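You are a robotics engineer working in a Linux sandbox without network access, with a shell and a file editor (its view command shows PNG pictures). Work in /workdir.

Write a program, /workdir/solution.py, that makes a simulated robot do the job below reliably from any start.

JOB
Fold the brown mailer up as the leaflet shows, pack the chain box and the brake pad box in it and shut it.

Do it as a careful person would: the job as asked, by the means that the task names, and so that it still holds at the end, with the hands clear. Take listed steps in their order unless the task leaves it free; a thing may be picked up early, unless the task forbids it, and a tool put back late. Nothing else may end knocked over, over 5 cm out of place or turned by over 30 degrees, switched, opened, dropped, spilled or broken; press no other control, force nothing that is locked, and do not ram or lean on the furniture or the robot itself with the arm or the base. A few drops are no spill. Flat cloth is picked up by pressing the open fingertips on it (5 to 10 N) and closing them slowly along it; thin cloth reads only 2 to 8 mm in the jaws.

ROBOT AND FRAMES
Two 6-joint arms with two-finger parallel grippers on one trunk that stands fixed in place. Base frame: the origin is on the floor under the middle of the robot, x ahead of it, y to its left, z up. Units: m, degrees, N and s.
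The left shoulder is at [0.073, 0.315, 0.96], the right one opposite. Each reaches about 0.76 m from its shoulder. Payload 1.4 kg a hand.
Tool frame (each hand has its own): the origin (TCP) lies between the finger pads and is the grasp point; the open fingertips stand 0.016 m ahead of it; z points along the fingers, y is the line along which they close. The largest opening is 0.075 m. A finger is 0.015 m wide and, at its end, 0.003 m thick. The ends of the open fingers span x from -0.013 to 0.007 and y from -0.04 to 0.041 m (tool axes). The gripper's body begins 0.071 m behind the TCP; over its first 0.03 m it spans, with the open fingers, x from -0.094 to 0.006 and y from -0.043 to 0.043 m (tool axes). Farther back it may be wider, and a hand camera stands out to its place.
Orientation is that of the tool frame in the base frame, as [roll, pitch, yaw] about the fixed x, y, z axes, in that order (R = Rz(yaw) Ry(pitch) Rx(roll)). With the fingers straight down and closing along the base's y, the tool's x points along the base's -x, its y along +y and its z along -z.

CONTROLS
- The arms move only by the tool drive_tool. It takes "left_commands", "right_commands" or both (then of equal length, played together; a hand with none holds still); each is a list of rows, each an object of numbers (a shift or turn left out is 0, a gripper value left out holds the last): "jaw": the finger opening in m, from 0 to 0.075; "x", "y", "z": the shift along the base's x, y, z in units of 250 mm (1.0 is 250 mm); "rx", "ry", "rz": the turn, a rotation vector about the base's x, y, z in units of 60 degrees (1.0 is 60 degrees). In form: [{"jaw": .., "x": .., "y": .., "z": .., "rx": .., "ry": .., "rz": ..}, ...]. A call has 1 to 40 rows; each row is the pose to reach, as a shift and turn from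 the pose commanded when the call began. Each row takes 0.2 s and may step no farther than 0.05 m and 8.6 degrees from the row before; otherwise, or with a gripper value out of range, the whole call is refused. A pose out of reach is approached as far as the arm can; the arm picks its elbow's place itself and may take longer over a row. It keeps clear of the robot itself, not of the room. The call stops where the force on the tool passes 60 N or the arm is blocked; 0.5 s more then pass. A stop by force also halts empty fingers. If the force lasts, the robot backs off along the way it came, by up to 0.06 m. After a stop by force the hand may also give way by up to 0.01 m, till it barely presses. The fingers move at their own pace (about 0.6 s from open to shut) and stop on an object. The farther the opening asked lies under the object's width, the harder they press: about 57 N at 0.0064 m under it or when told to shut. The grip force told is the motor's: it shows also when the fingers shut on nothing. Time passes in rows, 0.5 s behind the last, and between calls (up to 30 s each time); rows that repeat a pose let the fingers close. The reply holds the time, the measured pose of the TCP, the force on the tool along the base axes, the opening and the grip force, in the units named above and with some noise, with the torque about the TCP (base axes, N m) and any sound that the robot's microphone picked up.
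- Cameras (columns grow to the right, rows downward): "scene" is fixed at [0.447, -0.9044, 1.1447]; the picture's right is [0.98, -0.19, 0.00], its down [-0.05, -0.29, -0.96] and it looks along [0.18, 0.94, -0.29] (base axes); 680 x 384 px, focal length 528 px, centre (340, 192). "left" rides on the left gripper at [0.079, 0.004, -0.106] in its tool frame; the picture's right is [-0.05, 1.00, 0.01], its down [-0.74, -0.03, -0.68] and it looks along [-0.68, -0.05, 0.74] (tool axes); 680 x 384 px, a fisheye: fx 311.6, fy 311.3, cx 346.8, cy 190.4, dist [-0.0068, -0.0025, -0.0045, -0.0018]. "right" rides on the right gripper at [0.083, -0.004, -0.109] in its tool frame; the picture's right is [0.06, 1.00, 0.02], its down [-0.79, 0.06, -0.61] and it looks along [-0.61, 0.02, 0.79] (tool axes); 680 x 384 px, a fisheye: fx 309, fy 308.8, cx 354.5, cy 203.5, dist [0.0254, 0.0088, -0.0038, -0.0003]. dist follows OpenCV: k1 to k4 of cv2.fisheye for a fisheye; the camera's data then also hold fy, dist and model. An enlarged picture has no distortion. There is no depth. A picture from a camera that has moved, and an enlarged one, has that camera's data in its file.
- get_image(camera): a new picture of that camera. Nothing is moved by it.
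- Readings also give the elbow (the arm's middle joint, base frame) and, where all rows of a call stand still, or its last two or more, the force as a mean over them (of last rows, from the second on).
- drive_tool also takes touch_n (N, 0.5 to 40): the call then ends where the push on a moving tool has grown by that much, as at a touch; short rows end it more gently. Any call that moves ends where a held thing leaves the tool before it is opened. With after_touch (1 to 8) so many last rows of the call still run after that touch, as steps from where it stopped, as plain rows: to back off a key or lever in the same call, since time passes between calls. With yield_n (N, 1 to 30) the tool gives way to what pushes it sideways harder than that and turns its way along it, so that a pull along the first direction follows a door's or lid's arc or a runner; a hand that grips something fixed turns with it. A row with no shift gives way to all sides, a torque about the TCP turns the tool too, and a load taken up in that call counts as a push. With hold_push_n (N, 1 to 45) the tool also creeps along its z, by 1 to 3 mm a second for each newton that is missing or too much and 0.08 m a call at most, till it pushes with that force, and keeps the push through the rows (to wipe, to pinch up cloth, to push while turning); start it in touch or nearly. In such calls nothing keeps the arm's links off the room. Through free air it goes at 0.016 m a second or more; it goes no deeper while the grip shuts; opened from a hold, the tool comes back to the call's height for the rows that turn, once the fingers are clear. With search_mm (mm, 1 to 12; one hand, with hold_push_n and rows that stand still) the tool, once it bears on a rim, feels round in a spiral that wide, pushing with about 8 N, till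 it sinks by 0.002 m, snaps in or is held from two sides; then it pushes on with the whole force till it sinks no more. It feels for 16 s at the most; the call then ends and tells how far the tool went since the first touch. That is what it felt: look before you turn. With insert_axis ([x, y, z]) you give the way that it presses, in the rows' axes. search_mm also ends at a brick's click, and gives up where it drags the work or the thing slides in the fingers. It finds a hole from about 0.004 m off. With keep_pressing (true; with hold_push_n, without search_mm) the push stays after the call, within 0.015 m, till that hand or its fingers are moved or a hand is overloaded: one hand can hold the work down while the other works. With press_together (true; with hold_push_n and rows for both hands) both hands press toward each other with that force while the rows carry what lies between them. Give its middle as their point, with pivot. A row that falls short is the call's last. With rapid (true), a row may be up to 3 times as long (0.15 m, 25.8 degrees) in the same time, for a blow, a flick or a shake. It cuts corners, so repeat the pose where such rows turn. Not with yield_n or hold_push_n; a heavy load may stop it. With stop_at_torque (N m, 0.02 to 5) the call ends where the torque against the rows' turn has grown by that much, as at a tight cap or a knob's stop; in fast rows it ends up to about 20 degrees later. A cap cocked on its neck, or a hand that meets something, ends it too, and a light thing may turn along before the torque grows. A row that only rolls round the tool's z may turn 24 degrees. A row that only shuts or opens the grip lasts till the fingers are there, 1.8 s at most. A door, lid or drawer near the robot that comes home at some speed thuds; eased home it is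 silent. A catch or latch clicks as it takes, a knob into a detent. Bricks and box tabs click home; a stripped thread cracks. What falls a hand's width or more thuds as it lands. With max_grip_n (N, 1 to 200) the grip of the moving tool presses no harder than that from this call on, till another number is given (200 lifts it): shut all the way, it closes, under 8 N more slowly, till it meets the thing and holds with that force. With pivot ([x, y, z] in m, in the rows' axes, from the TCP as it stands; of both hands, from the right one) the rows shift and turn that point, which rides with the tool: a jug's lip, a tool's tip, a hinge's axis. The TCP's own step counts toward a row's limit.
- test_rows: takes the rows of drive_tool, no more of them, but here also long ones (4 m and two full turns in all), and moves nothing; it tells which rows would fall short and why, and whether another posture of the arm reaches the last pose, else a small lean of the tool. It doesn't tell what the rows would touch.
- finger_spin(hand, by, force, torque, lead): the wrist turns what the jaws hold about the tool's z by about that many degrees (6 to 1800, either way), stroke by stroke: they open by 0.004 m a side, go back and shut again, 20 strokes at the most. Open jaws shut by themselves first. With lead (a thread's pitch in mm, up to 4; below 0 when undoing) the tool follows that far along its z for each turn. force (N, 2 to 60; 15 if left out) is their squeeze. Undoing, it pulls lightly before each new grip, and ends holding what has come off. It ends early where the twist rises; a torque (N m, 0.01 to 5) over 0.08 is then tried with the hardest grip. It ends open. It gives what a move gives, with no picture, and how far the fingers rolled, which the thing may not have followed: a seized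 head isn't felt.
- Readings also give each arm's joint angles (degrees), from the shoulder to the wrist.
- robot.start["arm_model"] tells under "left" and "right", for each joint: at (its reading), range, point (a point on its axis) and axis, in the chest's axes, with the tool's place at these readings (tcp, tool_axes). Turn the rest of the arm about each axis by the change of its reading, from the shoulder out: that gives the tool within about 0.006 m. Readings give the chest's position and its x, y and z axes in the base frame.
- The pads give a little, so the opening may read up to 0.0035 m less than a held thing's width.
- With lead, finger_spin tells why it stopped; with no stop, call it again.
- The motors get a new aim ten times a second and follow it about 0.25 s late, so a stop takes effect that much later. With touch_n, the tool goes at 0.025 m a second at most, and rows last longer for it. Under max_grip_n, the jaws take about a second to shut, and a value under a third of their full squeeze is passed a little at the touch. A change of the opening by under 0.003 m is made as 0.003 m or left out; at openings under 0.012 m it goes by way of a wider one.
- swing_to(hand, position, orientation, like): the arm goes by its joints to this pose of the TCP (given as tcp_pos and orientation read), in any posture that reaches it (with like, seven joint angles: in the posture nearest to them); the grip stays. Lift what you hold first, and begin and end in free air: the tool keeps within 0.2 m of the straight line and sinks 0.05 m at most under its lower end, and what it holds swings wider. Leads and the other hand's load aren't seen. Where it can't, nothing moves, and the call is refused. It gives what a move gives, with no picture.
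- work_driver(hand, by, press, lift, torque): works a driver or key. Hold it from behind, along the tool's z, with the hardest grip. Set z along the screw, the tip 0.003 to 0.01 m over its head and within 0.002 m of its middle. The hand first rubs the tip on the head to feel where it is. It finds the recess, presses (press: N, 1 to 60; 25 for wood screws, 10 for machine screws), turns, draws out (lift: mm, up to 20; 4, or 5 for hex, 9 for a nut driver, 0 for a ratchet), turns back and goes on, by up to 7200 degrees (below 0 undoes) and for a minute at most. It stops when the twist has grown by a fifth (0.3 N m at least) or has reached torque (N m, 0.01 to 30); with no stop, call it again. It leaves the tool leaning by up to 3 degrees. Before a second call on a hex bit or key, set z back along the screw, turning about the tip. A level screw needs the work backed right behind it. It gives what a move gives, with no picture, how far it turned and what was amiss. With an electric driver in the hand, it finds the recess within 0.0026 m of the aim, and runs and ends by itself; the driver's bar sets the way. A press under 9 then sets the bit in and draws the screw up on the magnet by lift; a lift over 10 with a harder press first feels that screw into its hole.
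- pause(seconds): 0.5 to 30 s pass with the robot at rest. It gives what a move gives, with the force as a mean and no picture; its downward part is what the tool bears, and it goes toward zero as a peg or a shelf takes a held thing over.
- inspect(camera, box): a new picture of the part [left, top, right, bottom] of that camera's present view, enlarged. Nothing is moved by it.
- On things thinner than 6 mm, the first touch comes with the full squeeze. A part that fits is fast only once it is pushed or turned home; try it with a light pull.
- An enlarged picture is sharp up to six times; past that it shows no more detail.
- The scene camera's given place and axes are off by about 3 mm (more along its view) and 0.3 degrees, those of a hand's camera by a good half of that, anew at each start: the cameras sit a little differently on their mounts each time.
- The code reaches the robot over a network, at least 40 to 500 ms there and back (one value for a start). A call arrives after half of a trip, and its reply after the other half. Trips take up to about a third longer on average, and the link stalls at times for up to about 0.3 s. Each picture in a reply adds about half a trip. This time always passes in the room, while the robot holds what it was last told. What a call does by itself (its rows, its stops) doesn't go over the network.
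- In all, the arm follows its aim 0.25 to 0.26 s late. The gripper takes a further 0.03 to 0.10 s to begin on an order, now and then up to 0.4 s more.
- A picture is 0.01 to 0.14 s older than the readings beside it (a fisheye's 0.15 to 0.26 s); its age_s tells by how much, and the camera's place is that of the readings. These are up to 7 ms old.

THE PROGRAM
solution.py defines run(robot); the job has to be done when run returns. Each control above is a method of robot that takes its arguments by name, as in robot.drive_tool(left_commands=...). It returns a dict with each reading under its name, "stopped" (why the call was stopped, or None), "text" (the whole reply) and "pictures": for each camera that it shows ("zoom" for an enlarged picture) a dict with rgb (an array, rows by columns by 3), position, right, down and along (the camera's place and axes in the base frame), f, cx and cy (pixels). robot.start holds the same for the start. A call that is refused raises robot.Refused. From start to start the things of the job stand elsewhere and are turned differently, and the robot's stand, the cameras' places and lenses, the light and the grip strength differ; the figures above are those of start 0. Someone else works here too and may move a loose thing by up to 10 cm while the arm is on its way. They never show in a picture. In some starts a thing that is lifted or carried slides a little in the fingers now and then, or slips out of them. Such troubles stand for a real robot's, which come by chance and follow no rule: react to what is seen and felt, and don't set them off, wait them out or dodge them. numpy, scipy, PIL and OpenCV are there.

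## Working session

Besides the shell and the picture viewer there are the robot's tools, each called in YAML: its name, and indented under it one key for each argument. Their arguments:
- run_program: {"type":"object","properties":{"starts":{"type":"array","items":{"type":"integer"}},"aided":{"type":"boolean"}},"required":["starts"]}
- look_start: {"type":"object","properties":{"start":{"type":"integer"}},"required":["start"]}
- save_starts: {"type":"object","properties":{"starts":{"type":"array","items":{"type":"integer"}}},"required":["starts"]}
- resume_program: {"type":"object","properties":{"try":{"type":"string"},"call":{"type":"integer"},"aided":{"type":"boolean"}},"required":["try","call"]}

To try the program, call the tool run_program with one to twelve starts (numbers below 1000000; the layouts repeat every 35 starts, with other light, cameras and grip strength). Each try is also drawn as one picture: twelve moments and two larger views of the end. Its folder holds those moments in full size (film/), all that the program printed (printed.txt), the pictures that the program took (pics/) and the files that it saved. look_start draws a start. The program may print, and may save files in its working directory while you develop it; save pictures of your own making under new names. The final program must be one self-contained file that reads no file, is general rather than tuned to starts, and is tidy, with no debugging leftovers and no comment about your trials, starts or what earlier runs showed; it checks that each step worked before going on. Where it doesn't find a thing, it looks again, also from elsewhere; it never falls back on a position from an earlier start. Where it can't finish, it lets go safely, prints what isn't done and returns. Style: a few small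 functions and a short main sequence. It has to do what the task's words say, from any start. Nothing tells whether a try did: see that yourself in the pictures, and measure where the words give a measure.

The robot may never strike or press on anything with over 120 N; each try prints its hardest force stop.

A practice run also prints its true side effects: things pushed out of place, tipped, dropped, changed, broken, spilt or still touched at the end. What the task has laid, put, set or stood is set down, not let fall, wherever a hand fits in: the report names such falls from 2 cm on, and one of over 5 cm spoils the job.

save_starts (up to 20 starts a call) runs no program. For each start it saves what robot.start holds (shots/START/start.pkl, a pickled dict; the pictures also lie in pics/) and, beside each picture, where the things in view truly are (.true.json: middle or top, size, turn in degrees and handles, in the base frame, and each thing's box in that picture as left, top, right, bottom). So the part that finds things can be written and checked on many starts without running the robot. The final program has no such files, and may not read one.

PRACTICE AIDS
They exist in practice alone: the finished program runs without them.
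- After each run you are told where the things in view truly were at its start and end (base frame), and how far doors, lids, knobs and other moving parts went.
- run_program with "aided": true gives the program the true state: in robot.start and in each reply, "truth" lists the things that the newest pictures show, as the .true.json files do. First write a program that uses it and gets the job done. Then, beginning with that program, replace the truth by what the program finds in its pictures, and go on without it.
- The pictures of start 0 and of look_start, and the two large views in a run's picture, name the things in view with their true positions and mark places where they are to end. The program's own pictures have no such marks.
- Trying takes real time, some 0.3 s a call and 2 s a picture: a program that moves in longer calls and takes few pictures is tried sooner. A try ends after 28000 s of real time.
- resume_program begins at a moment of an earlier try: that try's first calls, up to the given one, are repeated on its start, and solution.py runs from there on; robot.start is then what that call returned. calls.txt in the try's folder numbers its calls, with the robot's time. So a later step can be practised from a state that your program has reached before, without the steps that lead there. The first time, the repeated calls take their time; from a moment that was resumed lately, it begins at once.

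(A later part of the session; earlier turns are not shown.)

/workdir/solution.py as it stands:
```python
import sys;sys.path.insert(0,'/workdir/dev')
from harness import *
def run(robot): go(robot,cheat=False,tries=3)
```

```bash
cd /workdir && cat dev/dry.py dev/chk.py dev/off.py dev/sheet.py
```

```text
"""python dry.py CALL : dry-run solution.py from the newest checkpoint with that call number (kinematics only)"""
import sys,os;os.chdir('/tmp');sys.path.insert(0,'/workdir/dev')
import chk,harness as h
from harness import *
if '/' in sys.argv[1]:
    r,c=sys.argv[1].split('/');k,d,H.m,hh=[e for e in stream(glob.glob(f'/workdir/runs/{r}*/ck.pkl')[0]) if e[3]['n']<=int(c)][-1]
else: f=max(glob.glob(f'/workdir/ck/*_{sys.argv[1]}_*.pkl'),key=os.path.getmtime);k,d,H.m,hh=pickle.load(open(f,'rb'))
rig=H.rig=Rig.__new__(Rig);rig.__dict__.update(d);H.n=hh['n'];H.truth={};H.extra=hh['extra']
H.t=0
rig.robot=type('R',(),dict(Refused=KeyError))
for a in rig.arms.values():
    if not hasattr(a,'push'): a.push=a.load=np.zeros(3)
if len(sys.argv)>2: H.m.place=np.array(eval(sys.argv[2]),float)
seen={};chk.ARMS.update(rig.arms)
def where():
    fr=sys._getframe(2);st=[]
    while fr:
        if fr.f_code.co_name not in('play','<module>','<lambda>','run','go','attempt','logged'): st.append(f'{fr.f_code.co_name}:{fr.f_lineno}')
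        fr=fr.f_back
    return '/'.join(st[::-1][:3])
_step=Arm.step_to
def step_to(a,aim):
    _step(a,aim);a.joints=aim;a.reading=shift(*.8*a.load)@a.chain(aim)[0];a.opening=max(a.jaw,getattr(H,'held',0))
    T=a.correction(aim)@a.order;P=carry(T,chk.BODY[::3]);o=rig.arms[-a.side]
    vals={'platform':np.maximum(P[:,0]-172,P[:,2]-118).min()-8,'mat':carry(a.goal,np.vstack([chk.hand_pts(a.jaw),chk.BODY[::3]]))[:,2].min()-6,'arms':chk.gap(T,o.correction(o.aim)@o.order)-50 if norm(T[:3,3]-o.goal[:3,3])<330 else 99,'motors':chk.armgap(a.side,a.goal,aim,o.goal,o.aim)[0]-8,
          'J3':aim[2]-60,'limit':min((aim-a.range[:,0]).min(),(a.range[:,1]-aim).min())-8}
    fr=sys._getframe(1);names=set()
    while fr: names.add(fr.f_code.co_name);fr=fr.f_back
    free=names&{'approach','withdraw','glide','rise','reach'}
    if norm(a.goal[:2,3]-H.m.place[:2])<330:
        F=H.m.folds();W=np.vstack([carry(H.m.frame@F[n],P[::5]) for n,P in chk.PTS.items()]);N=np.concatenate([[n]*len(P[::5]) for n,P in chk.PTS.items()])
        for k,d in chk.arm_sdf(a.side,a.goal,aim,W,a.opening)[0].items():
            if k=='fing':
                if not free: continue
                d=np.where(carry(inv(a.goal),W)[:,2]>-12,99,d)
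            vals[chk.SHORT(N[d.argmin()])+':'+k]=d.min()-1.5-6
    for n,v in vals.items():
        if v<0: key=(where(),a.name,n);seen[key]=min(v,seen.get(key,0))
Arm.step_to=step_to
def call(s,*a,**k): H.n+=1;s.clicks+=2*(sys._getframe(3).f_code.co_name=='seat_tabs');return dict(stopped=None,text='')
Rig.call=call
h.begin=lambda r:(rig,H.m)
for n in('tab','zoom','shot','mark','peek','sync','log'): setattr(h,n,lambda *a,**k:None)
Rig.look=lambda s,side:None
h.fit_mailer=lambda m,*a:(m,1);h.holds_box=h.autock=lambda *a:None;h.note=lambda *a:"trouble" in a[0] and print(*a);h.search_blank=lambda v:H.m.place;H.last=None
BOX=eval(os.environ.get('BOX','((400,380,80),(400,-350,90))'))
h.spot_box=lambda v,name,floor=0:H.m.place if floor else np.array(BOX[name!=CHAIN],float)
h.sync=h.shot=lambda *a:None
for k,v in dict(came_in={},clicks=0).items(): rig.__dict__.setdefault(k,v)
if not hasattr(H.m,'mat'): H.m.mat=np.array([(280,-300),(280,300),(780,300),(780,-300.)])
H.step=hh.get('step');H.held=8
g={};exec(compile(open('/workdir/solution.py').read(),'solution.py','exec'),g)
try: g['run'](None)
finally:
    out={}
    for (w,a,n),v in seen.items():
        if v<-float(os.environ.get("THR",3)): d=out.setdefault(w.split("/")[0]+" "+a[0],{});d[n]=min(round(v),d.get(n,0))
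    for k,d in out.items(): print(k,*[f"{n}{v}" for n,v in d.items()])
    print('calls',H.n)
from off import *
np.set_printoptions(precision=0)
SHORT=lambda n:''.join(w[0] for w in n.split()) if n!='floor' else 'fl'
s0=pickle.load(open('/workdir/shots/0/start.pkl','rb'));ARMS={k:Arm(s0,k) for k in (LEFT,RIGHT)}
def box(P,lo,hi):
    d=np.maximum(np.stack(lo,-1)-P,P-np.stack(hi,-1));return norm(np.maximum(d,0),axis=-1)+np.minimum(d.max(-1),0)
def hand_sdf(P,jaw):
    """P in tip frame; returns dict part->distance"""
    x,y,h=P[:,0],abs(P[:,1]),-P[:,2];Q=np.c_[x,y,h];o=np.ones(len(P))
    t=np.interp(h,[0,28,66,80],[2.5,6.7,21,21]);x0=np.interp(h,[0,62,75],[-5.5,-56,-89]);x1=np.interp(h,[0,80],[5.5,11])
    D={'fing':box(Q,[x0,o*jaw/2,0*o],[x1,jaw/2+t,80*o]),'body':box(Q,[-95.5,-50,80],[5,43,115])}
    d=np.c_[np.hypot(x+45.5,y)-31,abs(h-170)-55];D['wrist']=norm(np.maximum(d,0),axis=1)+np.minimum(d.max(1),0)
    D['cam']=np.minimum(box(Q,[-20,-9,128],[85,6,140]),norm(Q-(88,0,132),axis=1)-24)
    return D
_g=np.stack(np.meshgrid(np.arange(-230,231,3.),np.arange(-120,280,3.)),-1).reshape(-1,2)
PTS={}
for n,p in PANELS.items():
    e=np.vstack([a+r*np.linspace(0,1,40)[:,None] for a,r,_ in zip(*sides_of(p[3]))]);q=np.vstack([_g[outside(p[3],_g)<0],e]);PTS[n]=np.c_[q,np.full(len(q),1.5)]
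def hand_pts(jaw): return np.array([(x,y*sg,-h) for sg in(1,-1) for x,y,h in[(11,jaw/2+21,66),(-56,jaw/2+21,62),(-89,jaw/2+21,75),(-95,43,80),(5,43,80),(88,20,132),(110,0,132),(88,0,110),(-45,31,220),(-76,0,220)]])
def check(m,side,T,ch={},jaw=0,label='',thr=10):
    q,mg=ARMS[side].solve(T);F=m.folds(ch);o=[]
    for n,P in PTS.items():
        Q=carry(inv(T)@m.frame@F[n],P);D=hand_sdf(Q,jaw);k=min(D,key=lambda k:D[k].min());d=D[k].min()-1.5
        if d<thr: o.append(f'{SHORT(n)}:{k}{d:.0f}'+(f'@{-Q[D[k].argmin(),2]:.0f}' if k=='fing' else ''))
    low=carry(T,hand_pts(jaw));pts=ARMS[side].chain(q)[1]
    print(f'{label:8s} m{mg:4.0f} q{q} low{low[:,2].min():4.0f} j4z{pts[3,2]-740:4.0f} x{low[:,0].min():4.0f}',*o)
_c=np.stack(np.meshgrid(np.arange(-100,116,5.),np.arange(-55,56,5.),-np.arange(78,230,5.)),-1).reshape(-1,3)
_D=hand_sdf(_c,0);BODY=_c[np.minimum(np.minimum(_D['body'],_D['wrist']),_D['cam'])<1]
def wound(side,T,F):
    a=ARMS[side];q=a.solve(T)[0];h,p,ax=a.chain(q);return a.true_pose(q+GIVE*(np.cross(ax,h[:3,3]-p)@F)/1000)
def gap(A,B):
    D=hand_sdf(carry(inv(A)@B,BODY),0);return min(D[k].min() for k in('body','wrist','cam'))
def cyl(P,a,b,r):
    u=(b-a)/norm(b-a);t=(P-(a+b)/2)@u;d=np.c_[norm(P-(a+b)/2-t[:,None]*u,axis=1)-r,abs(t)-norm(b-a)/2];return norm(np.maximum(d,0),axis=1)+np.minimum(d.max(1),0)
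def arm_sdf(side,T,q,W,jaw):
    a=ARMS[side];h,p,ax=a.chain(q+a.slack(q,a.errors));p=carry(T@inv(h),p);c=carry(T,(-45.5,0,-182.3));u=(p[4]-c)/norm(p[4]-c)
    D=hand_sdf(carry(inv(T),W),jaw);D['j5']=cyl(W,c+30*u,c+100*u,32);D['fore']=np.minimum(cyl(W,p[2],p[3],38),norm(W-p[3],axis=1)-45)
    return D,c+85*u
def clear(m,side,T,ch={},jaw=0,touch=(),other=None,step=3,hmin=35):
    q,mg=ARMS[side].solve(T);F=m.folds(ch);o={'lim':mg,'J3':q[2]-55}
    names=np.concatenate([[n]*len(P[::step]) for n,P in PTS.items()]);W=np.vstack([carry(m.frame@F[n],P[::step]) for n,P in PTS.items()])
    D,j5=arm_sdf(side,T,q,W,jaw);h=-carry(inv(T),W)[:,2]
    D['fing']=np.where(np.isin(names,touch)&(h<hmin),99,D['fing']+8*np.isin(names,touch))
    for k,d in D.items(): o[SHORT(names[d.argmin()])+':'+k]=d.min()-1.5
    P=carry(T,np.vstack([hand_pts(jaw),BODY[::11]]));o['mat']=min(P[:,2].min(),j5[2]-35);o['plat']=np.maximum(P[:,0]-172,P[:,2]-118).min()
    if other is not None: o['arms']=gap(T,other)-45
    return o
def show(o,thr=14): return ' '.join(f'{k}{v:.0f}' for k,v in sorted(o.items(),key=lambda e:e[1]) if v<thr)
def best(m,side,make,grid,ch={},jaw=0,touch=(),other=None,top=4,label='',**kw):
    R=[]
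    for g in grid:
        T=make(*g)
        if ARMS[side].solve(T)[1]<3: continue
        o=clear(m,side,T,ch,jaw,touch,other,**kw);R.append((min(o.values()),g,o))
    R.sort(key=lambda r:-r[0]);print(label,' | '.join(f"{g} {v:.0f} {show(o,v+3)}" for v,g,o in R[:top]))
BODY=BODY[::3]
def balls(side,T,q):
    a=ARMS[side];h,p,ax=a.chain(q+a.slack(q,a.errors));p=carry(T@inv(h),p);c=carry(T,(-45.5,0,-182.3));u=(p[4]-c)/norm(p[4]-c)
    B=[(p[3],45)]+[(p[3]+t*(p[2]-p[3]),38) for t in(.15,.3,.5)]+[(c+k*u,34) for k in(40,60,80)]+[(carry(T,(-45.5,0,-k)),32) for k in(130,160,190,205)]+[(carry(T,(x,y,-97)),20) for x in(-80,-45,-10) for y in(-28,28)]+[(carry(T,(88,0,-132)),24)]
    return np.array([b[0] for b in B]),np.array([b[1] for b in B])
def armgap(s,T,q,T2,q2):
    A,ra=balls(s,T,q);B,rb=balls(-s,T2,q2);D=norm(A[:,None]-B,axis=2)-ra[:,None]-rb;return D.min(),np.unravel_index(D.argmin(),D.shape)
def stream(f):
    with open(f,'rb') as g:
        while g.peek(1): yield pickle.load(g)
def cem(f,lo,hi,n=60,it=10,seed=0):
    r=np.random.default_rng(seed);lo,hi=np.array(lo,float),np.array(hi,float);G=r.uniform(lo,hi,(3*n,len(lo)));R=[]
    for _ in range(it):
        for g in G.round():
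            o=f(*g);R.append((min(o.values()),g,o))
        R.sort(key=lambda r:-r[0]);B=np.array([x[1] for x in R[:12]]);G=r.multivariate_normal(B.mean(0),1.5*np.cov(B.T)+.5*np.eye(len(lo)),n).clip(lo,hi)
    print(R[0][1],round(R[0][0]),show(R[0][2],R[0][0]+10))
import sys,pickle,time,glob,os;sys.path.insert(0,'/workdir/dev');import build;build.load(globals())
np.set_printoptions(precision=2,suppress=True,linewidth=220)
def load_views(run,arms=None,pat='v*'):
    st=int(run.split('start')[1])
    if arms is None:
        s=pickle.load(open(f'/workdir/shots/{st%35}/start.pkl','rb'));arms={k:Arm(s,k) for k in (LEFT,RIGHT)}
    V=[]
    for f in sorted(glob.glob(f'/workdir/runs/{run}/{pat}.pkl')):
        d=pickle.load(open(f,'rb'));a=arms[d['side']];p=d['pic'];a.joints=d['hands'][d['side']][2]
        a.reading=d.get('reading',from_axes([p['right'],p['down'],p['along']],p['position'])@inv(a.mount))
        v=View(p,a);v.d=d;v.n=int(os.path.basename(f)[1:5]);V.append(v)
    return arms,V
def sheet(ims,c=2,k=1,f='/tmp/s.png'):
    ims=[np.ascontiguousarray(i).astype('uint8') for i in ims]
    while len(ims)%c: ims.append(ims[0]*0)
    im=np.vstack([np.hstack(ims[i:i+c]) for i in range(0,len(ims),c)])[...,::-1]
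    cv2.imwrite(f,cv2.resize(im,None,fx=k,fy=k,interpolation=cv2.INTER_AREA))
def dots(im,u,col=(255,0,0),r=1):
    im=np.ascontiguousarray(im).copy()
    for p in u:
        if abs(p).max()<3000: cv2.circle(im,tuple(np.round(p).astype(int).tolist()),r,col,-1)
    return im
import json
def truth(s):
    T={}
    for f in glob.glob(f'/workdir/shots/{s}/pics/*.true.json'):
        d=json.load(open(f))
        for t in (d if isinstance(d,list) else d.get('things',d)): T[t['name']]=t
    return T
def lv(run,a=0,b=9999,by=None):
    V=[]
    for f in sorted(glob.glob(f'/workdir/runs/{run}/v*.pkl')):
        n=int(os.path.basename(f)[1:5])
        if a<=n<=b:
            d=pickle.load(open(f,'rb'))
            v=View(d['pic'],d['arm']);v.d=d;v.n=n;v.run=f.split('/')[-2];V.append(v)
    return V
def tplace(v,name='brown mailer'):
    t=v.d['truth'].get(name)
    if t: T=v.d['G']@lying(*1000*np.array(t['centre'][:2]),t['yaw']);return np.r_[T[:2,3],bearing(T[:,0])]
def label(im,t): im=np.ascontiguousarray(im).astype('uint8');cv2.putText(im,str(t),(5,22),0,.7,(255,255,0),2);return im
def overlay(v,*ms):
    im=np.ascontiguousarray(255*(v.picture['rgb']/255)**.7).astype('uint8')
    for m,c in zip(ms,[(255,0,0),(0,0,255)]):
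        P=m.seams()[:,0];im=dots(im,v.pixels(carry(m.frame,P[in_sight(m,v.camera[:3,3],P)])),c)
    return im
SH=lambda n:''.join(w[0] for w in n.split())
def tmailer(v):
    m=v.d['m'];p=tplace(v);A={n:v.d['truth'].get('brown mailer '+n,{}).get('now',v.d['old'].get(SH(n),0)) for n in PANELS};A[FLOOR]=v.d['old'].get('tilt',0)
    return Mailer(p if p is not None else v.d['old']['M'],m.mat,A)
import sys,glob,cv2,numpy as np,os
d=sys.argv[1] if len(sys.argv)>1 and sys.argv[1]!='-' else sorted(glob.glob('/workdir/runs/*'))[-1]
fs=sorted(glob.glob(d+'/s[0-9]*.png'))
if len(sys.argv)>2: fs=[fs[i] for i in eval('np.r_['+sys.argv[2]+']') if i<len(fs)]
ims=[cv2.imread(f) for f in fs]
c=2 if len(ims)<=4 else 3
if len(ims)>6: ims=[cv2.resize(i,None,fx=.75,fy=.75,interpolation=cv2.INTER_AREA) for i in ims]
if len(ims)>12: c=4
while len(ims)%c: ims.append(ims[0]*0)
cv2.imwrite('/tmp/s.png',np.vstack([np.hstack(ims[i:i+c]) for i in range(0,len(ims),c)])); print(d,len(fs))
```

```bash
cd /workdir && sed -n '/^def square_blank/,/^def pack_box/p' old/src_070/h_boxes.py | head -32; dev/lg 071 3
```

```text
def square_blank(rig, mailer):
    """Slide the blank square before the robot, with a fingertip in each of two opposite nooks of its outline."""
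    def at(side, part, gap=4):
        nook = carry(lying(*mailer.place + part * move), side * np.array([139.4 + gap, np.copysign(55.3 + gap, move[2]), 0]))
        way = (rig.arms[side].points[0] - nook)[:2]
        return hand_at(nook, -100 * side, np.interp(norm(way), (400, 540), (13, 48)), bearing(way))

    rig.park(LEFT)
    view = look_at(rig, RIGHT, carry(mailer.frame, (0, 50, 0)), 350, 5)
    fits = [fit_mailer(Mailer(place, mailer.mat), [view], {}) for place in (mailer.place, search_blank(view))]
    mailer.place = min(fits, key=lambda fit: fit[1])[0].place
    move = np.r_[max(415, mat_front(mailer, 0) + 15) - mailer.place[0], -mailer.place[1], wrap(-90 - mailer.place[2])]
    rig.park(RIGHT)
    if (abs(move) < (10, 15, 4.5)).all():
        return True
    rig.reach({side: at(side, 0, 10) for side in rig.arms}, 0, 60)
    rig.press(dict.fromkeys(rig.arms, -2 * Z))
    rig.trace({side: [at(side, part) for part in np.linspace(0, 1, 9)] for side in rig.arms}, 6)
    for _ in range(3):
        rig.press({side: arm.push + (0.3, 0.3, 0) * (arm.goal[:3, 3] - arm.tip) for side, arm in rig.arms.items()})
    rig.rise(LEFT, RIGHT, height=120)
    mailer.place = mailer.place + move
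    return False


def pack_box(rig, mailer, name, floor):

== 071_start0 S3@171 #188 rw=18/17 S4@188 #210 bw=23/23 S5@210 #221 f=22/22 rw=9/9 [-5,2,0] #245 fw=82/83 S6@245 #266 bw=37/36 rw=17/21 #293 fw=77/79 bw=87/86 rw=18/16 S7@293 #318 bw=80/78 rbe=86/83 S8@318 #335 rfe=89/84 S9@335 #360 lbe=86/84 S10@360 #377 lfe=86/85 S11@377 S12@388 #401 fw=84/83 bw=86/86 liw=39/36 S13@401 not done @442 [429.7 0.4 -84.7] M[-1.2 2.7 1.3] fw=74 lfe=66 liw=59 low=5 lwt=5 rbe=83 rfe=84 rw=18 #451 fw=76/74 lfe=87/66 liw=39/60 [0,3,0] not done @492 [432.9 6.1 -83.5] M[1. -1.8 2.] bw=85 fw=76 lfe=72 liw=55 lwt=4 rbe=83 rfe=84 rw=18 #501 fw=79/76 lfe=83/72 liw=39/56 [0,4,-1] not done @542 [432.4 9.5 -81.2] M[2.7 0.4 0.7] bw=83 fw=75 lfe=76 liw=54 lwt=4 rbe=83 rfe=84 rw=18
== 071_start10
== 071_start31 S3@166 #183 rw=17/17 S4@183 #205 bw=24/23 S5@205 #216 f=23/23 rw=8/9 #240 fw=85/85 S6@240 #261 bw=40/39 rw=17/20 #288 fw=77/77 bw=87/146 S7@288 #296 bw=88/86 #313 bw=80/78 rbe=84/82 S8@313 #330 rfe=90/86 S9@330 #355 lbe=87/84 S10@355 #372 fw=82/81 lfe=86/85 S11@372 S12@383 #396 fw=87/86 bw=87/87 liw=39/35 S13@396 not done @437 [427.8 -8.8 -84.] M[-1.2 2.2 2.2] bw=86 fw=76 lfe=76 liw=52 lwt=3 rbe=82 rfe=86 rw=18 #446 fw=75/76 lfe=79/76 liw=38/52 not done @487 [431. -6. -82.7] M[0.7 2.9 0.8] bw=85 fw=76 lfe=76 liw=53 lwt=3 rbe=82 rfe=86 rw=18 #496 liw=31/53 not done @537 [434.5 -4.4 -82.1] M[0.1 0.4 1.3] bw=84 fw=77 lfe=78 liw=54 lwt=3 rbe=82 rfe=86 rw=18
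== 071_start7 S3@150 #167 rw=15/17 S4@167 #189 bw=24/23 S5@189 #200 f=22/23 rw=8/9 [-4,2,0] #224 fw=82/83 S6@224 #232 [0,3,0] #248 bw=40/39 rw=18/20 trouble @270 a place is out of reach for the right hand observe failed trouble @291 the mailer does not look as it should observe failed trouble @311 the mailer does not look as it should
```

```bash
cd /workdir && dev/tr 401 440 071_start0 | cut -c1-170; echo; dev/tr 396 435 071_start31 | cut -c1-170
```

```text
#402 L[-185 -15 130] e[0 0 0] w0 R[46 14 -9] e[3 -14 -12] p[0 0 -28] w0 | 
#403 L[-240 -11 8] e[0 -1 0] w0 | 
#404 L[-197 -11 6] e[1 -1 -2] w0 | 
#405 L[-181 -10 28] e[-2 0 -1] w0 | liw=43 lwt=7 low=4
#406 L[-164 -9 52] e[-1 1 -1] w0 | liw=58 lwt=12 low=17
#407 L[-137 -10 70] e[0 0 1] p[1 0 0] w14 | liw=84 lwt=16 low=18
#408 L[-113 -9 75] e[-1 1 1] p[1 0 0] w24 | liw=103 low=21
#409 L[-85 -10 70] e[2 0 3] p[1 0 0] w35 | lfe=87 liw=112 low=7 lwt=12
#410 L[-83 -12 64] e[1 -2 0] p[1 0 0] w35 | low=5 liw=60 lwt=5
#411 L[-79 -9 62] e[2 1 1] p[1 0 -1] w35 | 
#412 L[-77 -10 57] e[2 0 0] p[1 0 -1] w35 | 
#413 L[-78 -11 51] e[1 -1 0] p[0 0 -1] w35 | lfe=86
#414 L[-81 -10 45] e[1 0 1] p[0 0 -1] w29 | 
#415 L[-84 -10 36] e[1 1 0] p[0 0 -2] w23 | 
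#416 L[-89 -10 27] e[-1 0 -1] p[0 0 -2] w16 | 
#417 L[-89 -10 28] e[-1 0 0] w2 | lfe=91
#418 R[42 28 5] e[-1 0 2] w0 | 
#419 R[78 -6 80] e[0 1 2] w0 | 
#420 R[185 -15 129] e[0 0 -1] w0 | 
#421 R[186 -15 131] e[1 0 1] w60 | 
#422 R[122 -5 6] e[0 0 3] w60 | M[432 2 -83]
#423 R[125 -15 -5] e[3 -10 -8] p[0 0 -28] w60 | 
#424 L[-99 -12 29] e[0 0 1] w30 | lfe=86
#425 L[-96 -12 51] e[-1 0 -1] w30 | 
#426 L[-144 -26 54] e[-49 -14 1] p[-10 0 0] w30 R[127 -15 -5] e[5 -10 -8] p[5 0 -28] w60 | lfe=35
#427 L[-149 -28 20] e[-50 -16 3] p[-10 0 0] w30 | lfe=25
#428 L[-101 -12 17] e[-2 0 0] w30 R[125 -15 -4] e[3 -10 -7] p[0 0 -28] w60 | lfe=65 fw=76
#429 L[-94 -12 19] e[-1 1 1] w30 | lfe=73
#430 L[-100 -12 28] e[-1 0 0] w30 | lfe=69
#431 L[-96 -11 53] e[-1 1 0] w30 | 
#432 L[-145 -25 55] e[-50 -13 3] p[-10 0 0] w30 R[128 -15 -5] e[6 -10 -8] p[5 0 -28] w60 | lfe=40
#433 L[-150 -27 19] e[-51 -15 2] p[-10 0 0] w30 | lfe=26
#434 L[-102 -11 17] e[-3 1 0] w30 R[125 -15 -5] e[3 -10 -8] p[0 0 -28] w60 | lfe=64
#435 L[-94 -10 18] e[-1 2 0] w30 | lfe=73
#436 L[-99 -11 27] e[0 1 -1] w30 | lfe=68
#437 L[-95 -11 52] e[0 1 0] w30 | lfe=67
#438 L[-147 -28 55] e[-52 -16 2] p[-10 0 0] w30 R[128 -15 -5] e[6 -10 -8] p[5 0 -28] w60 | lfe=36
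#439 L[-149 -28 19] e[-50 -15 2] p[-10 0 0] w30 | lfe=26
#440 L[-100 -12 16] e[-1 0 -1] w30 R[125 -15 -4] e[3 -10 -7] p[0 0 -28] w60 | lfe=66

#397 L[-186 -15 129] e[-1 0 -1] w0 R[46 13 -10] e[8 -15 -13] p[0 0 -28] w0 | 
#398 L[-240 -10 9] e[0 0 1] w0 | 
#399 L[-199 -10 8] e[-1 0 0] w0 | 
#400 L[-181 -10 27] e[-1 1 -2] w0 | liw=44 lwt=7 low=4
#401 L[-164 -10 51] e[-2 0 -2] w0 | liw=55 lwt=11 low=18
#402 L[-137 -10 70] e[0 0 1] p[1 0 1] w14 | liw=81 lwt=15 low=22
#403 L[-111 -10 77] e[1 0 3] p[1 0 1] w24 | liw=98 low=34
#404 L[-87 -10 70] e[0 0 3] p[1 0 0] w35 | liw=120 low=18 lwt=13
#405 L[-84 -9 65] e[0 1 1] p[1 0 0] w35 | 
#406 L[-80 -13 60] e[1 -3 -1] p[1 -1 -1] w35 | low=13 liw=68 lwt=4
#407 L[-76 -11 58] e[3 -1 1] p[1 0 0] w35 | lfe=87 liw=66
#408 L[-78 -10 52] e[1 0 1] p[0 0 -1] w35 | lfe=85
#409 L[-82 -11 44] e[0 -1 0] p[0 0 -1] w29 | 
#410 L[-85 -9 37] e[0 1 1] p[0 0 -1] w23 | 
#411 L[-88 -10 28] e[0 0 0] p[0 0 -1] w16 | 
#412 L[-88 -11 28] e[0 -1 0] w2 | lfe=91 fw=84
#413 L[-89 -10 28] e[-1 0 0] w2 R[40 30 5] e[2 2 2] w0 | M[429 -8 -83]
#414 R[72 -7 79] e[0 -1 1] w0 | 
#415 R[187 -17 128] e[2 -2 -2] w0 | 
#416 R[186 -16 130] e[1 -1 0] w60 | 
#417 R[123 -6 5] e[1 -1 2] w60 | 
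#418 R[125 -16 -5] e[3 -11 -8] p[0 0 -28] w60 | 
#419 L[-98 -12 28] e[1 0 0] w30 | lfe=85
#420 L[-94 -12 51] e[1 0 -1] w30 | 
#421 L[-145 -27 54] e[-50 -15 2] p[-10 0 0] w30 R[128 -16 -6] e[6 -11 -9] p[5 0 -28] w60 | lfe=35 low=10
#422 L[-150 -27 20] e[-51 -15 3] p[-10 0 0] w30 | lfe=27 liw=58 low=7
#423 L[-101 -13 19] e[-2 -1 2] w30 R[126 -16 -6] e[4 -11 -9] p[0 0 -28] w60 | lfe=64 low=9 fw=76
#424 L[-95 -12 19] e[-2 0 2] w30 | lfe=72
#425 L[-99 -11 28] e[0 1 0] w30 | lfe=69
#426 L[-96 -11 52] e[-1 1 0] w30 | 
#427 L[-146 -26 54] e[-52 -14 2] p[-10 0 0] w30 R[128 -16 -6] e[6 -11 -9] p[5 0 -28] w60 | lfe=38
#428 L[-152 -26 21] e[-53 -14 4] p[-10 0 0] w30 | liw=52 lfe=62 low=5
#429 L[-106 -12 18] e[-7 0 1] w30 R[126 -16 -5] e[4 -11 -8] p[0 0 -28] w60 | low=9 lfe=135 fw=80
#430 L[-97 -9 18] e[-4 3 1] w30 | lfe=138
#431 L[-101 -10 28] e[-2 2 0] w30 | lfe=123 fw=74
#432 L[-97 -10 51] e[-2 2 -1] w30 | lfe=107
#433 L[-148 -27 54] e[-53 -14 2] p[-10 0 0] w30 R[128 -16 -5] e[6 -11 -8] p[5 0 -28] w60 | M[431 -7 -82] lfe=75
#434 L[-151 -27 20] e[-52 -15 3] p[-10 0 0] w30 | low=6
#435 L[-101 -12 19] e[-2 1 2] w30 R[126 -16 -5] e[4 -11 -8] p[0 0 -28] w60 | lfe=135 low=9 fw=78
```

```bash
cd /workdir && ls runs | sed -n '48,72p' | tr '\n' ' '; for r in 051 055 056 057 058; do d=$(ls -d runs/${r}*|head -1); echo "== $d"; [ -f $d/trace.txt ] && grep -E '[lr](iw|ow)=' $d/trace.txt | cut -d' ' -f1,3- | cut -c1-120 | head -24; done
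```

```text
044_start1 045_start1 046_start1 047_start1 048_start106 048_start36 048_start71 049_start1 050_start1 051_start1 052_start1 053_start1 054_start1 055_start1 056_start1 057_start1 058_start1 059_start1 060_start1 061_start1 062_start1 063_start1 064_start1 065_start1 066_start1 == runs/051_start1
#210 R[196 -2 32] e[-1 -2 -2] p[-6 0 -2] w40 | riw=8 rwt=9 row=4
#211 L[-81 -10 -7] e[-9 -11 -10] p[0 0 -28] w24 R[182 0 58] e[10 0 -3] p[-4 0 0] w40 | M[399 -27 -89] riw=30 rwt=15 row=
#212 R[231 1 37] e[1 1 0] w40 | riw=11 rwt=6
#213 L[-78 -9 -7] e[-9 -11 -10] p[0 0 -28] w24 R[209 -7 5] e[9 4 -3] w0 | riw=13
#214 R[190 -3 30] e[8 7 -3] w0 | riw=25 rwt=16 row=4 bw=83
#215 R[163 -15 66] e[-2 -5 0] p[-2 -1 1] w0 | riw=19 rwt=13 row=34
#216 R[128 -13 95] e[-3 -3 0] p[-1 -1 1] w0 | row=60
#217 R[90 -9 108] e[-3 1 2] p[-1 0 1] w0 | row=80 rbe=88
#219 R[89 -10 89] e[6 0 -1] p[0 0 1] w62 | riw=28 rwt=27 row=90 rfe=90 rbe=90
#223 R[74 -10 48] e[-2 1 0] p[0 0 -3] w52 | riw=38 rwt=80 row=86
#224 R[74 -10 38] e[1 0 0] p[0 0 -3] w46 | riw=43 rwt=89 row=88
#225 R[76 -10 32] e[-1 0 2] p[0 0 -3] w38 | riw=50
#226 R[80 -11 26] e[-1 -1 0] p[0 0 -3] w28 | riw=61 row=90 rwt=93 rbe=92
#227 R[84 -11 25] e[-2 -1 -1] p[0 0 -3] w23 | riw=72 rwt=90 rbe=89
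#228 R[85 -12 26] e[-4 -2 0] p[0 0 -3] w15 | riw=98 rwt=73
#229 R[87 -10 26] e[-2 0 0] w11 | riw=108 rwt=69
#230 | riw=110
== runs/055_start1
#250 | riw=108 rwt=72
#255 | riw=106
#256 L[-75 -9 -7] e[-7 -11 -10] p[0 0 -28] w24 R[116 -18 8] e[21 -3 -3] p[15 0 0] w25 | M[398 -38 -89] riw=102 rwt=79
== runs/056_start1
#248 R[107 -13 42] e[8 -1 2] p[10 0 0] w31 | rwt=82 riw=98
== runs/057_start1
#300 L[-194 -1 33] e[3 -1 -2] p[6 0 -2] w41 | M[412 -32 -90] liw=7 lwt=7 low=5
#301 L[-153 1 75] e[8 1 8] p[4 0 0] w40 R[96 -16 32] e[7 -3 -3] p[0 0 -15] w9 | M[413 -38 -91] liw=64 lwt=13 low=-0
#302 L[-228 -1 37] e[1 -1 0] w40 | liw=30 lwt=7
#304 L[-183 -10 32] e[0 0 -1] w0 | liw=38 lwt=9 low=5
#305 L[-167 -11 64] e[-2 -1 -2] w0 | liw=41 lwt=12 low=23
#306 L[-131 -7 95] e[-1 3 0] p[0 0 1] w0 | liw=55 lwt=16 low=38
#307 L[-93 -10 108] e[1 0 1] p[1 -1 1] w0 | liw=51 low=61
#308 L[-118 -11 93] e[3 -1 0] p[1 -1 1] w62 | liw=41 lwt=11 low=38
#309 L[-84 -12 90] e[0 -2 1] p[1 -1 1] w62 | liw=58 lwt=16 low=51
#310 L[-78 -11 75] e[-2 -1 2] p[1 0 0] w62 | liw=79 lwt=18 low=48
#311 L[-78 -11 58] e[-1 -1 5] p[1 0 0] w62 | liw=104 lbe=83 low=42
#313 L[-92 -12 47] e[-16 -2 -1] p[0 0 -3] w52 | liw=114 low=29 lbe=89
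#314 L[-85 -13 36] e[-12 -3 -2] p[0 0 -3] w46 | lfe=97 liw=136 lbe=97 lwt=17
#315 L[-85 -14 28] e[-8 -4 -2] p[0 0 -3] w39 | lfe=91 liw=147 low=27 lbe=91
#316 L[-87 -13 23] e[-6 -3 -3] p[0 0 -3] w30 | lfe=88 liw=152 low=25 lbe=88
#317 L[-89 -13 22] e[-4 -3 -4] p[0 0 -3] w22 | low=22 lbe=86 lwt=14
#318 L[-91 -13 22] e[-2 -3 -4] p[0 0 -3] w14 | low=20
#319 L[-90 -12 24] e[-1 -2 -2] w2 | low=22
#320 L[-95 -8 30] e[3 4 1] w30 | liw=128 low=0 lwt=10
#321 L[-95 -11 52] e[0 1 0] w30 | liw=91 low=17 lwt=7
#322 L[-141 -24 54] e[-46 -12 2] p[-10 0 0] w30 | lfe=32 liw=82 low=4
#323 L[-148 -23 21] e[-49 -11 4] p[-10 0 0] w30 | lfe=10 liw=72 lwt=5 low=1
#324 L[-102 -12 18] e[-3 0 1] w30 | low=3
== runs/058_start1
#304 L[-181 -10 28] e[-2 0 -1] w0 | liw=39 lwt=10 low=4
#305 L[-165 -10 50] e[-2 0 -2] w0 | liw=47 lwt=14 low=18
#306 L[-137 -8 71] e[1 2 2] p[1 0 1] w14 | liw=50 low=45
#307 L[-109 -10 81] e[3 0 7] p[1 0 1] w24 | liw=38 lwt=12 low=70 lbe=87
#308 L[-85 -9 71] e[2 1 4] p[0 0 -1] w35 | lwt=10 low=90 lbe=90
#309 L[-83 -10 65] e[1 0 0] p[0 -1 -2] w35 | lwt=18 liw=57 lfe=90
#310 L[-83 -11 60] e[-2 -1 -1] p[0 -1 -2] w35 | lwt=31 liw=68
#313 L[-80 -11 44] e[1 -1 0] p[0 0 -2] w29 | lwt=66 liw=74
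#314 L[-84 -10 35] e[0 0 -1] p[0 0 -3] w23 | lwt=76 liw=81
#315 L[-86 -9 33] e[2 1 6] p[0 0 -3] w15 R[88 -11 34] e[7 1 -1] p[0 0 -15] w9 | liw=93
#317 L[-86 -11 32] e[2 -1 4] w14 | liw=97 lwt=74
#318 L[-92 -11 28] e[7 1 0] w30 R[89 -16 31] e[7 -3 -4] p[0 0 -15] w9 | liw=95
#319 L[-87 -11 50] e[8 1 -2] w30 | lwt=61 liw=82 low=86
#320 L[-115 -17 48] e[-21 -5 -4] p[-10 0 0] w30 R[81 -16 31] e[-1 -3 -4] p[0 0 -15] w9 | M[411 -25 -90] lwt=64 liw=116 l
#321 L[-117 -13 18] e[-18 -1 1] p[-10 0 0] w30 | liw=100 lwt=81
```

```bash
cd /workdir && for r in 071_start7:167:189 071_start7:248:312 071_start0:266:293 071_start31:261:288; do IFS=: read a b c <<<$r; echo "== $r"; dev/tr $b $c $a | grep -E 'M\[|bw=' | sed -E 's/^(#[0-9]+).*\|/\1/' | tr '\n' ' '; echo; done; for s in 0 10 31 7; do echo "== 070 $s"; grep -E ' raise_back|labour/trace' runs/070_start$s/trace.txt | grep raise_back | grep -E 'M\[' | sed -E 's/^(#[0-9]+).*\| (M\[[^]]*\]).*(bw=[0-9]+).*/\2\3/; s/^#.*\| //' | head -14| tr '\n' ' '; echo; done
```

```text
== 071_start7:167:189
#168 M[424 4 -89] #179 bw=2 #180 bw=6 #181 rw=21 l=4 bw=13 #182 M[425 6 -88] rw=19 bw=27 #183 bw=44 #184 bw=58 #185 bw=23 l=1 
== 071_start7:248:312
#261 liw=2 lwt=2 bw=49 tilt=7 #262 rw=22 bw=66 tilt=9 #263 bw=89 #264 rw=20 lbe=-2 bw=110 #265 liw=0 lwt=-0 l=4 low=0 bw=122 tilt=0 #266 bw=133 #267 l=10 bw=137 rbe=-2 #268 l=16 rw=17 fw=82 bw=139 rbe=-4 lbe=-4 #270 l=14 rw=10 fw=73 bw=145 rbe=-20 lbe=-20 #273 M[444 9 -81] rbe=-21 lbe=-21 #278 M[410 -2 -89] l=7 rw=14 bw=112 rbe=-9 lbe=-9 #279 M[395 -6 -95] #282 M[397 -6 -94] #286 bw=87 #294 M[396 -8 -94] 
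== 071_start0:266:293
#270 M[429 3 -84] #279 liw=3 lwt=3 bw=43 tilt=9 #280 M[428 5 -84] rw=23 bw=59 #281 bw=83 #282 rw=21 lbe=-2 bw=106 #283 M[428 3 -84] liw=0 lwt=-0 l=4 low=0 bw=120 tilt=0 #284 bw=131 #285 bw=137 rbe=-2 #286 l=10 bw=140 rbe=-6 lbe=-6 #287 bw=142 rbe=-9 lbe=-9 #288 l=8 fw=79 rw=16 bw=145 rbe=-20 lbe=-20 #291 bw=86 
== 071_start31:261:288
#262 M[426 -1 -83] #274 liw=2 lwt=2 bw=48 tilt=7 #275 M[426 1 -83] rw=24 lbe=-2 bw=64 tilt=9 #276 low=4 lbe=-5 bw=86 #277 rw=20 bw=109 tilt=7 #278 M[426 -1 -83] liw=0 lwt=-0 l=4 low=0 lbe=-1 bw=120 tilt=0 #279 bw=133 #280 l=8 bw=137 rbe=-2 #281 l=13 bw=140 rbe=-4 lbe=-4 #283 l=9 rw=13 fw=77 bw=146 rbe=-23 lbe=-23 
== 070 0
M[430 -2 -84]bw=24 M[432 0 -82]bw=41 M[433 2 -82] low=2 tilt=3 M[430 2 -82]bw=83 M[429 0 -83]bw=120 
== 070 10

== 070 31
M[426 -4 -88]bw=24 M[428 -2 -87]bw=40 M[429 0 -86] low=2 tilt=3 M[425 0 -87]bw=80 M[414 0 -90]bw=98 M[411 -3 -90]bw=125 M[404 -4 -92]bw=137 M[401 -4 -93] lbe=-1 rbe=-1 
== 070 7
```

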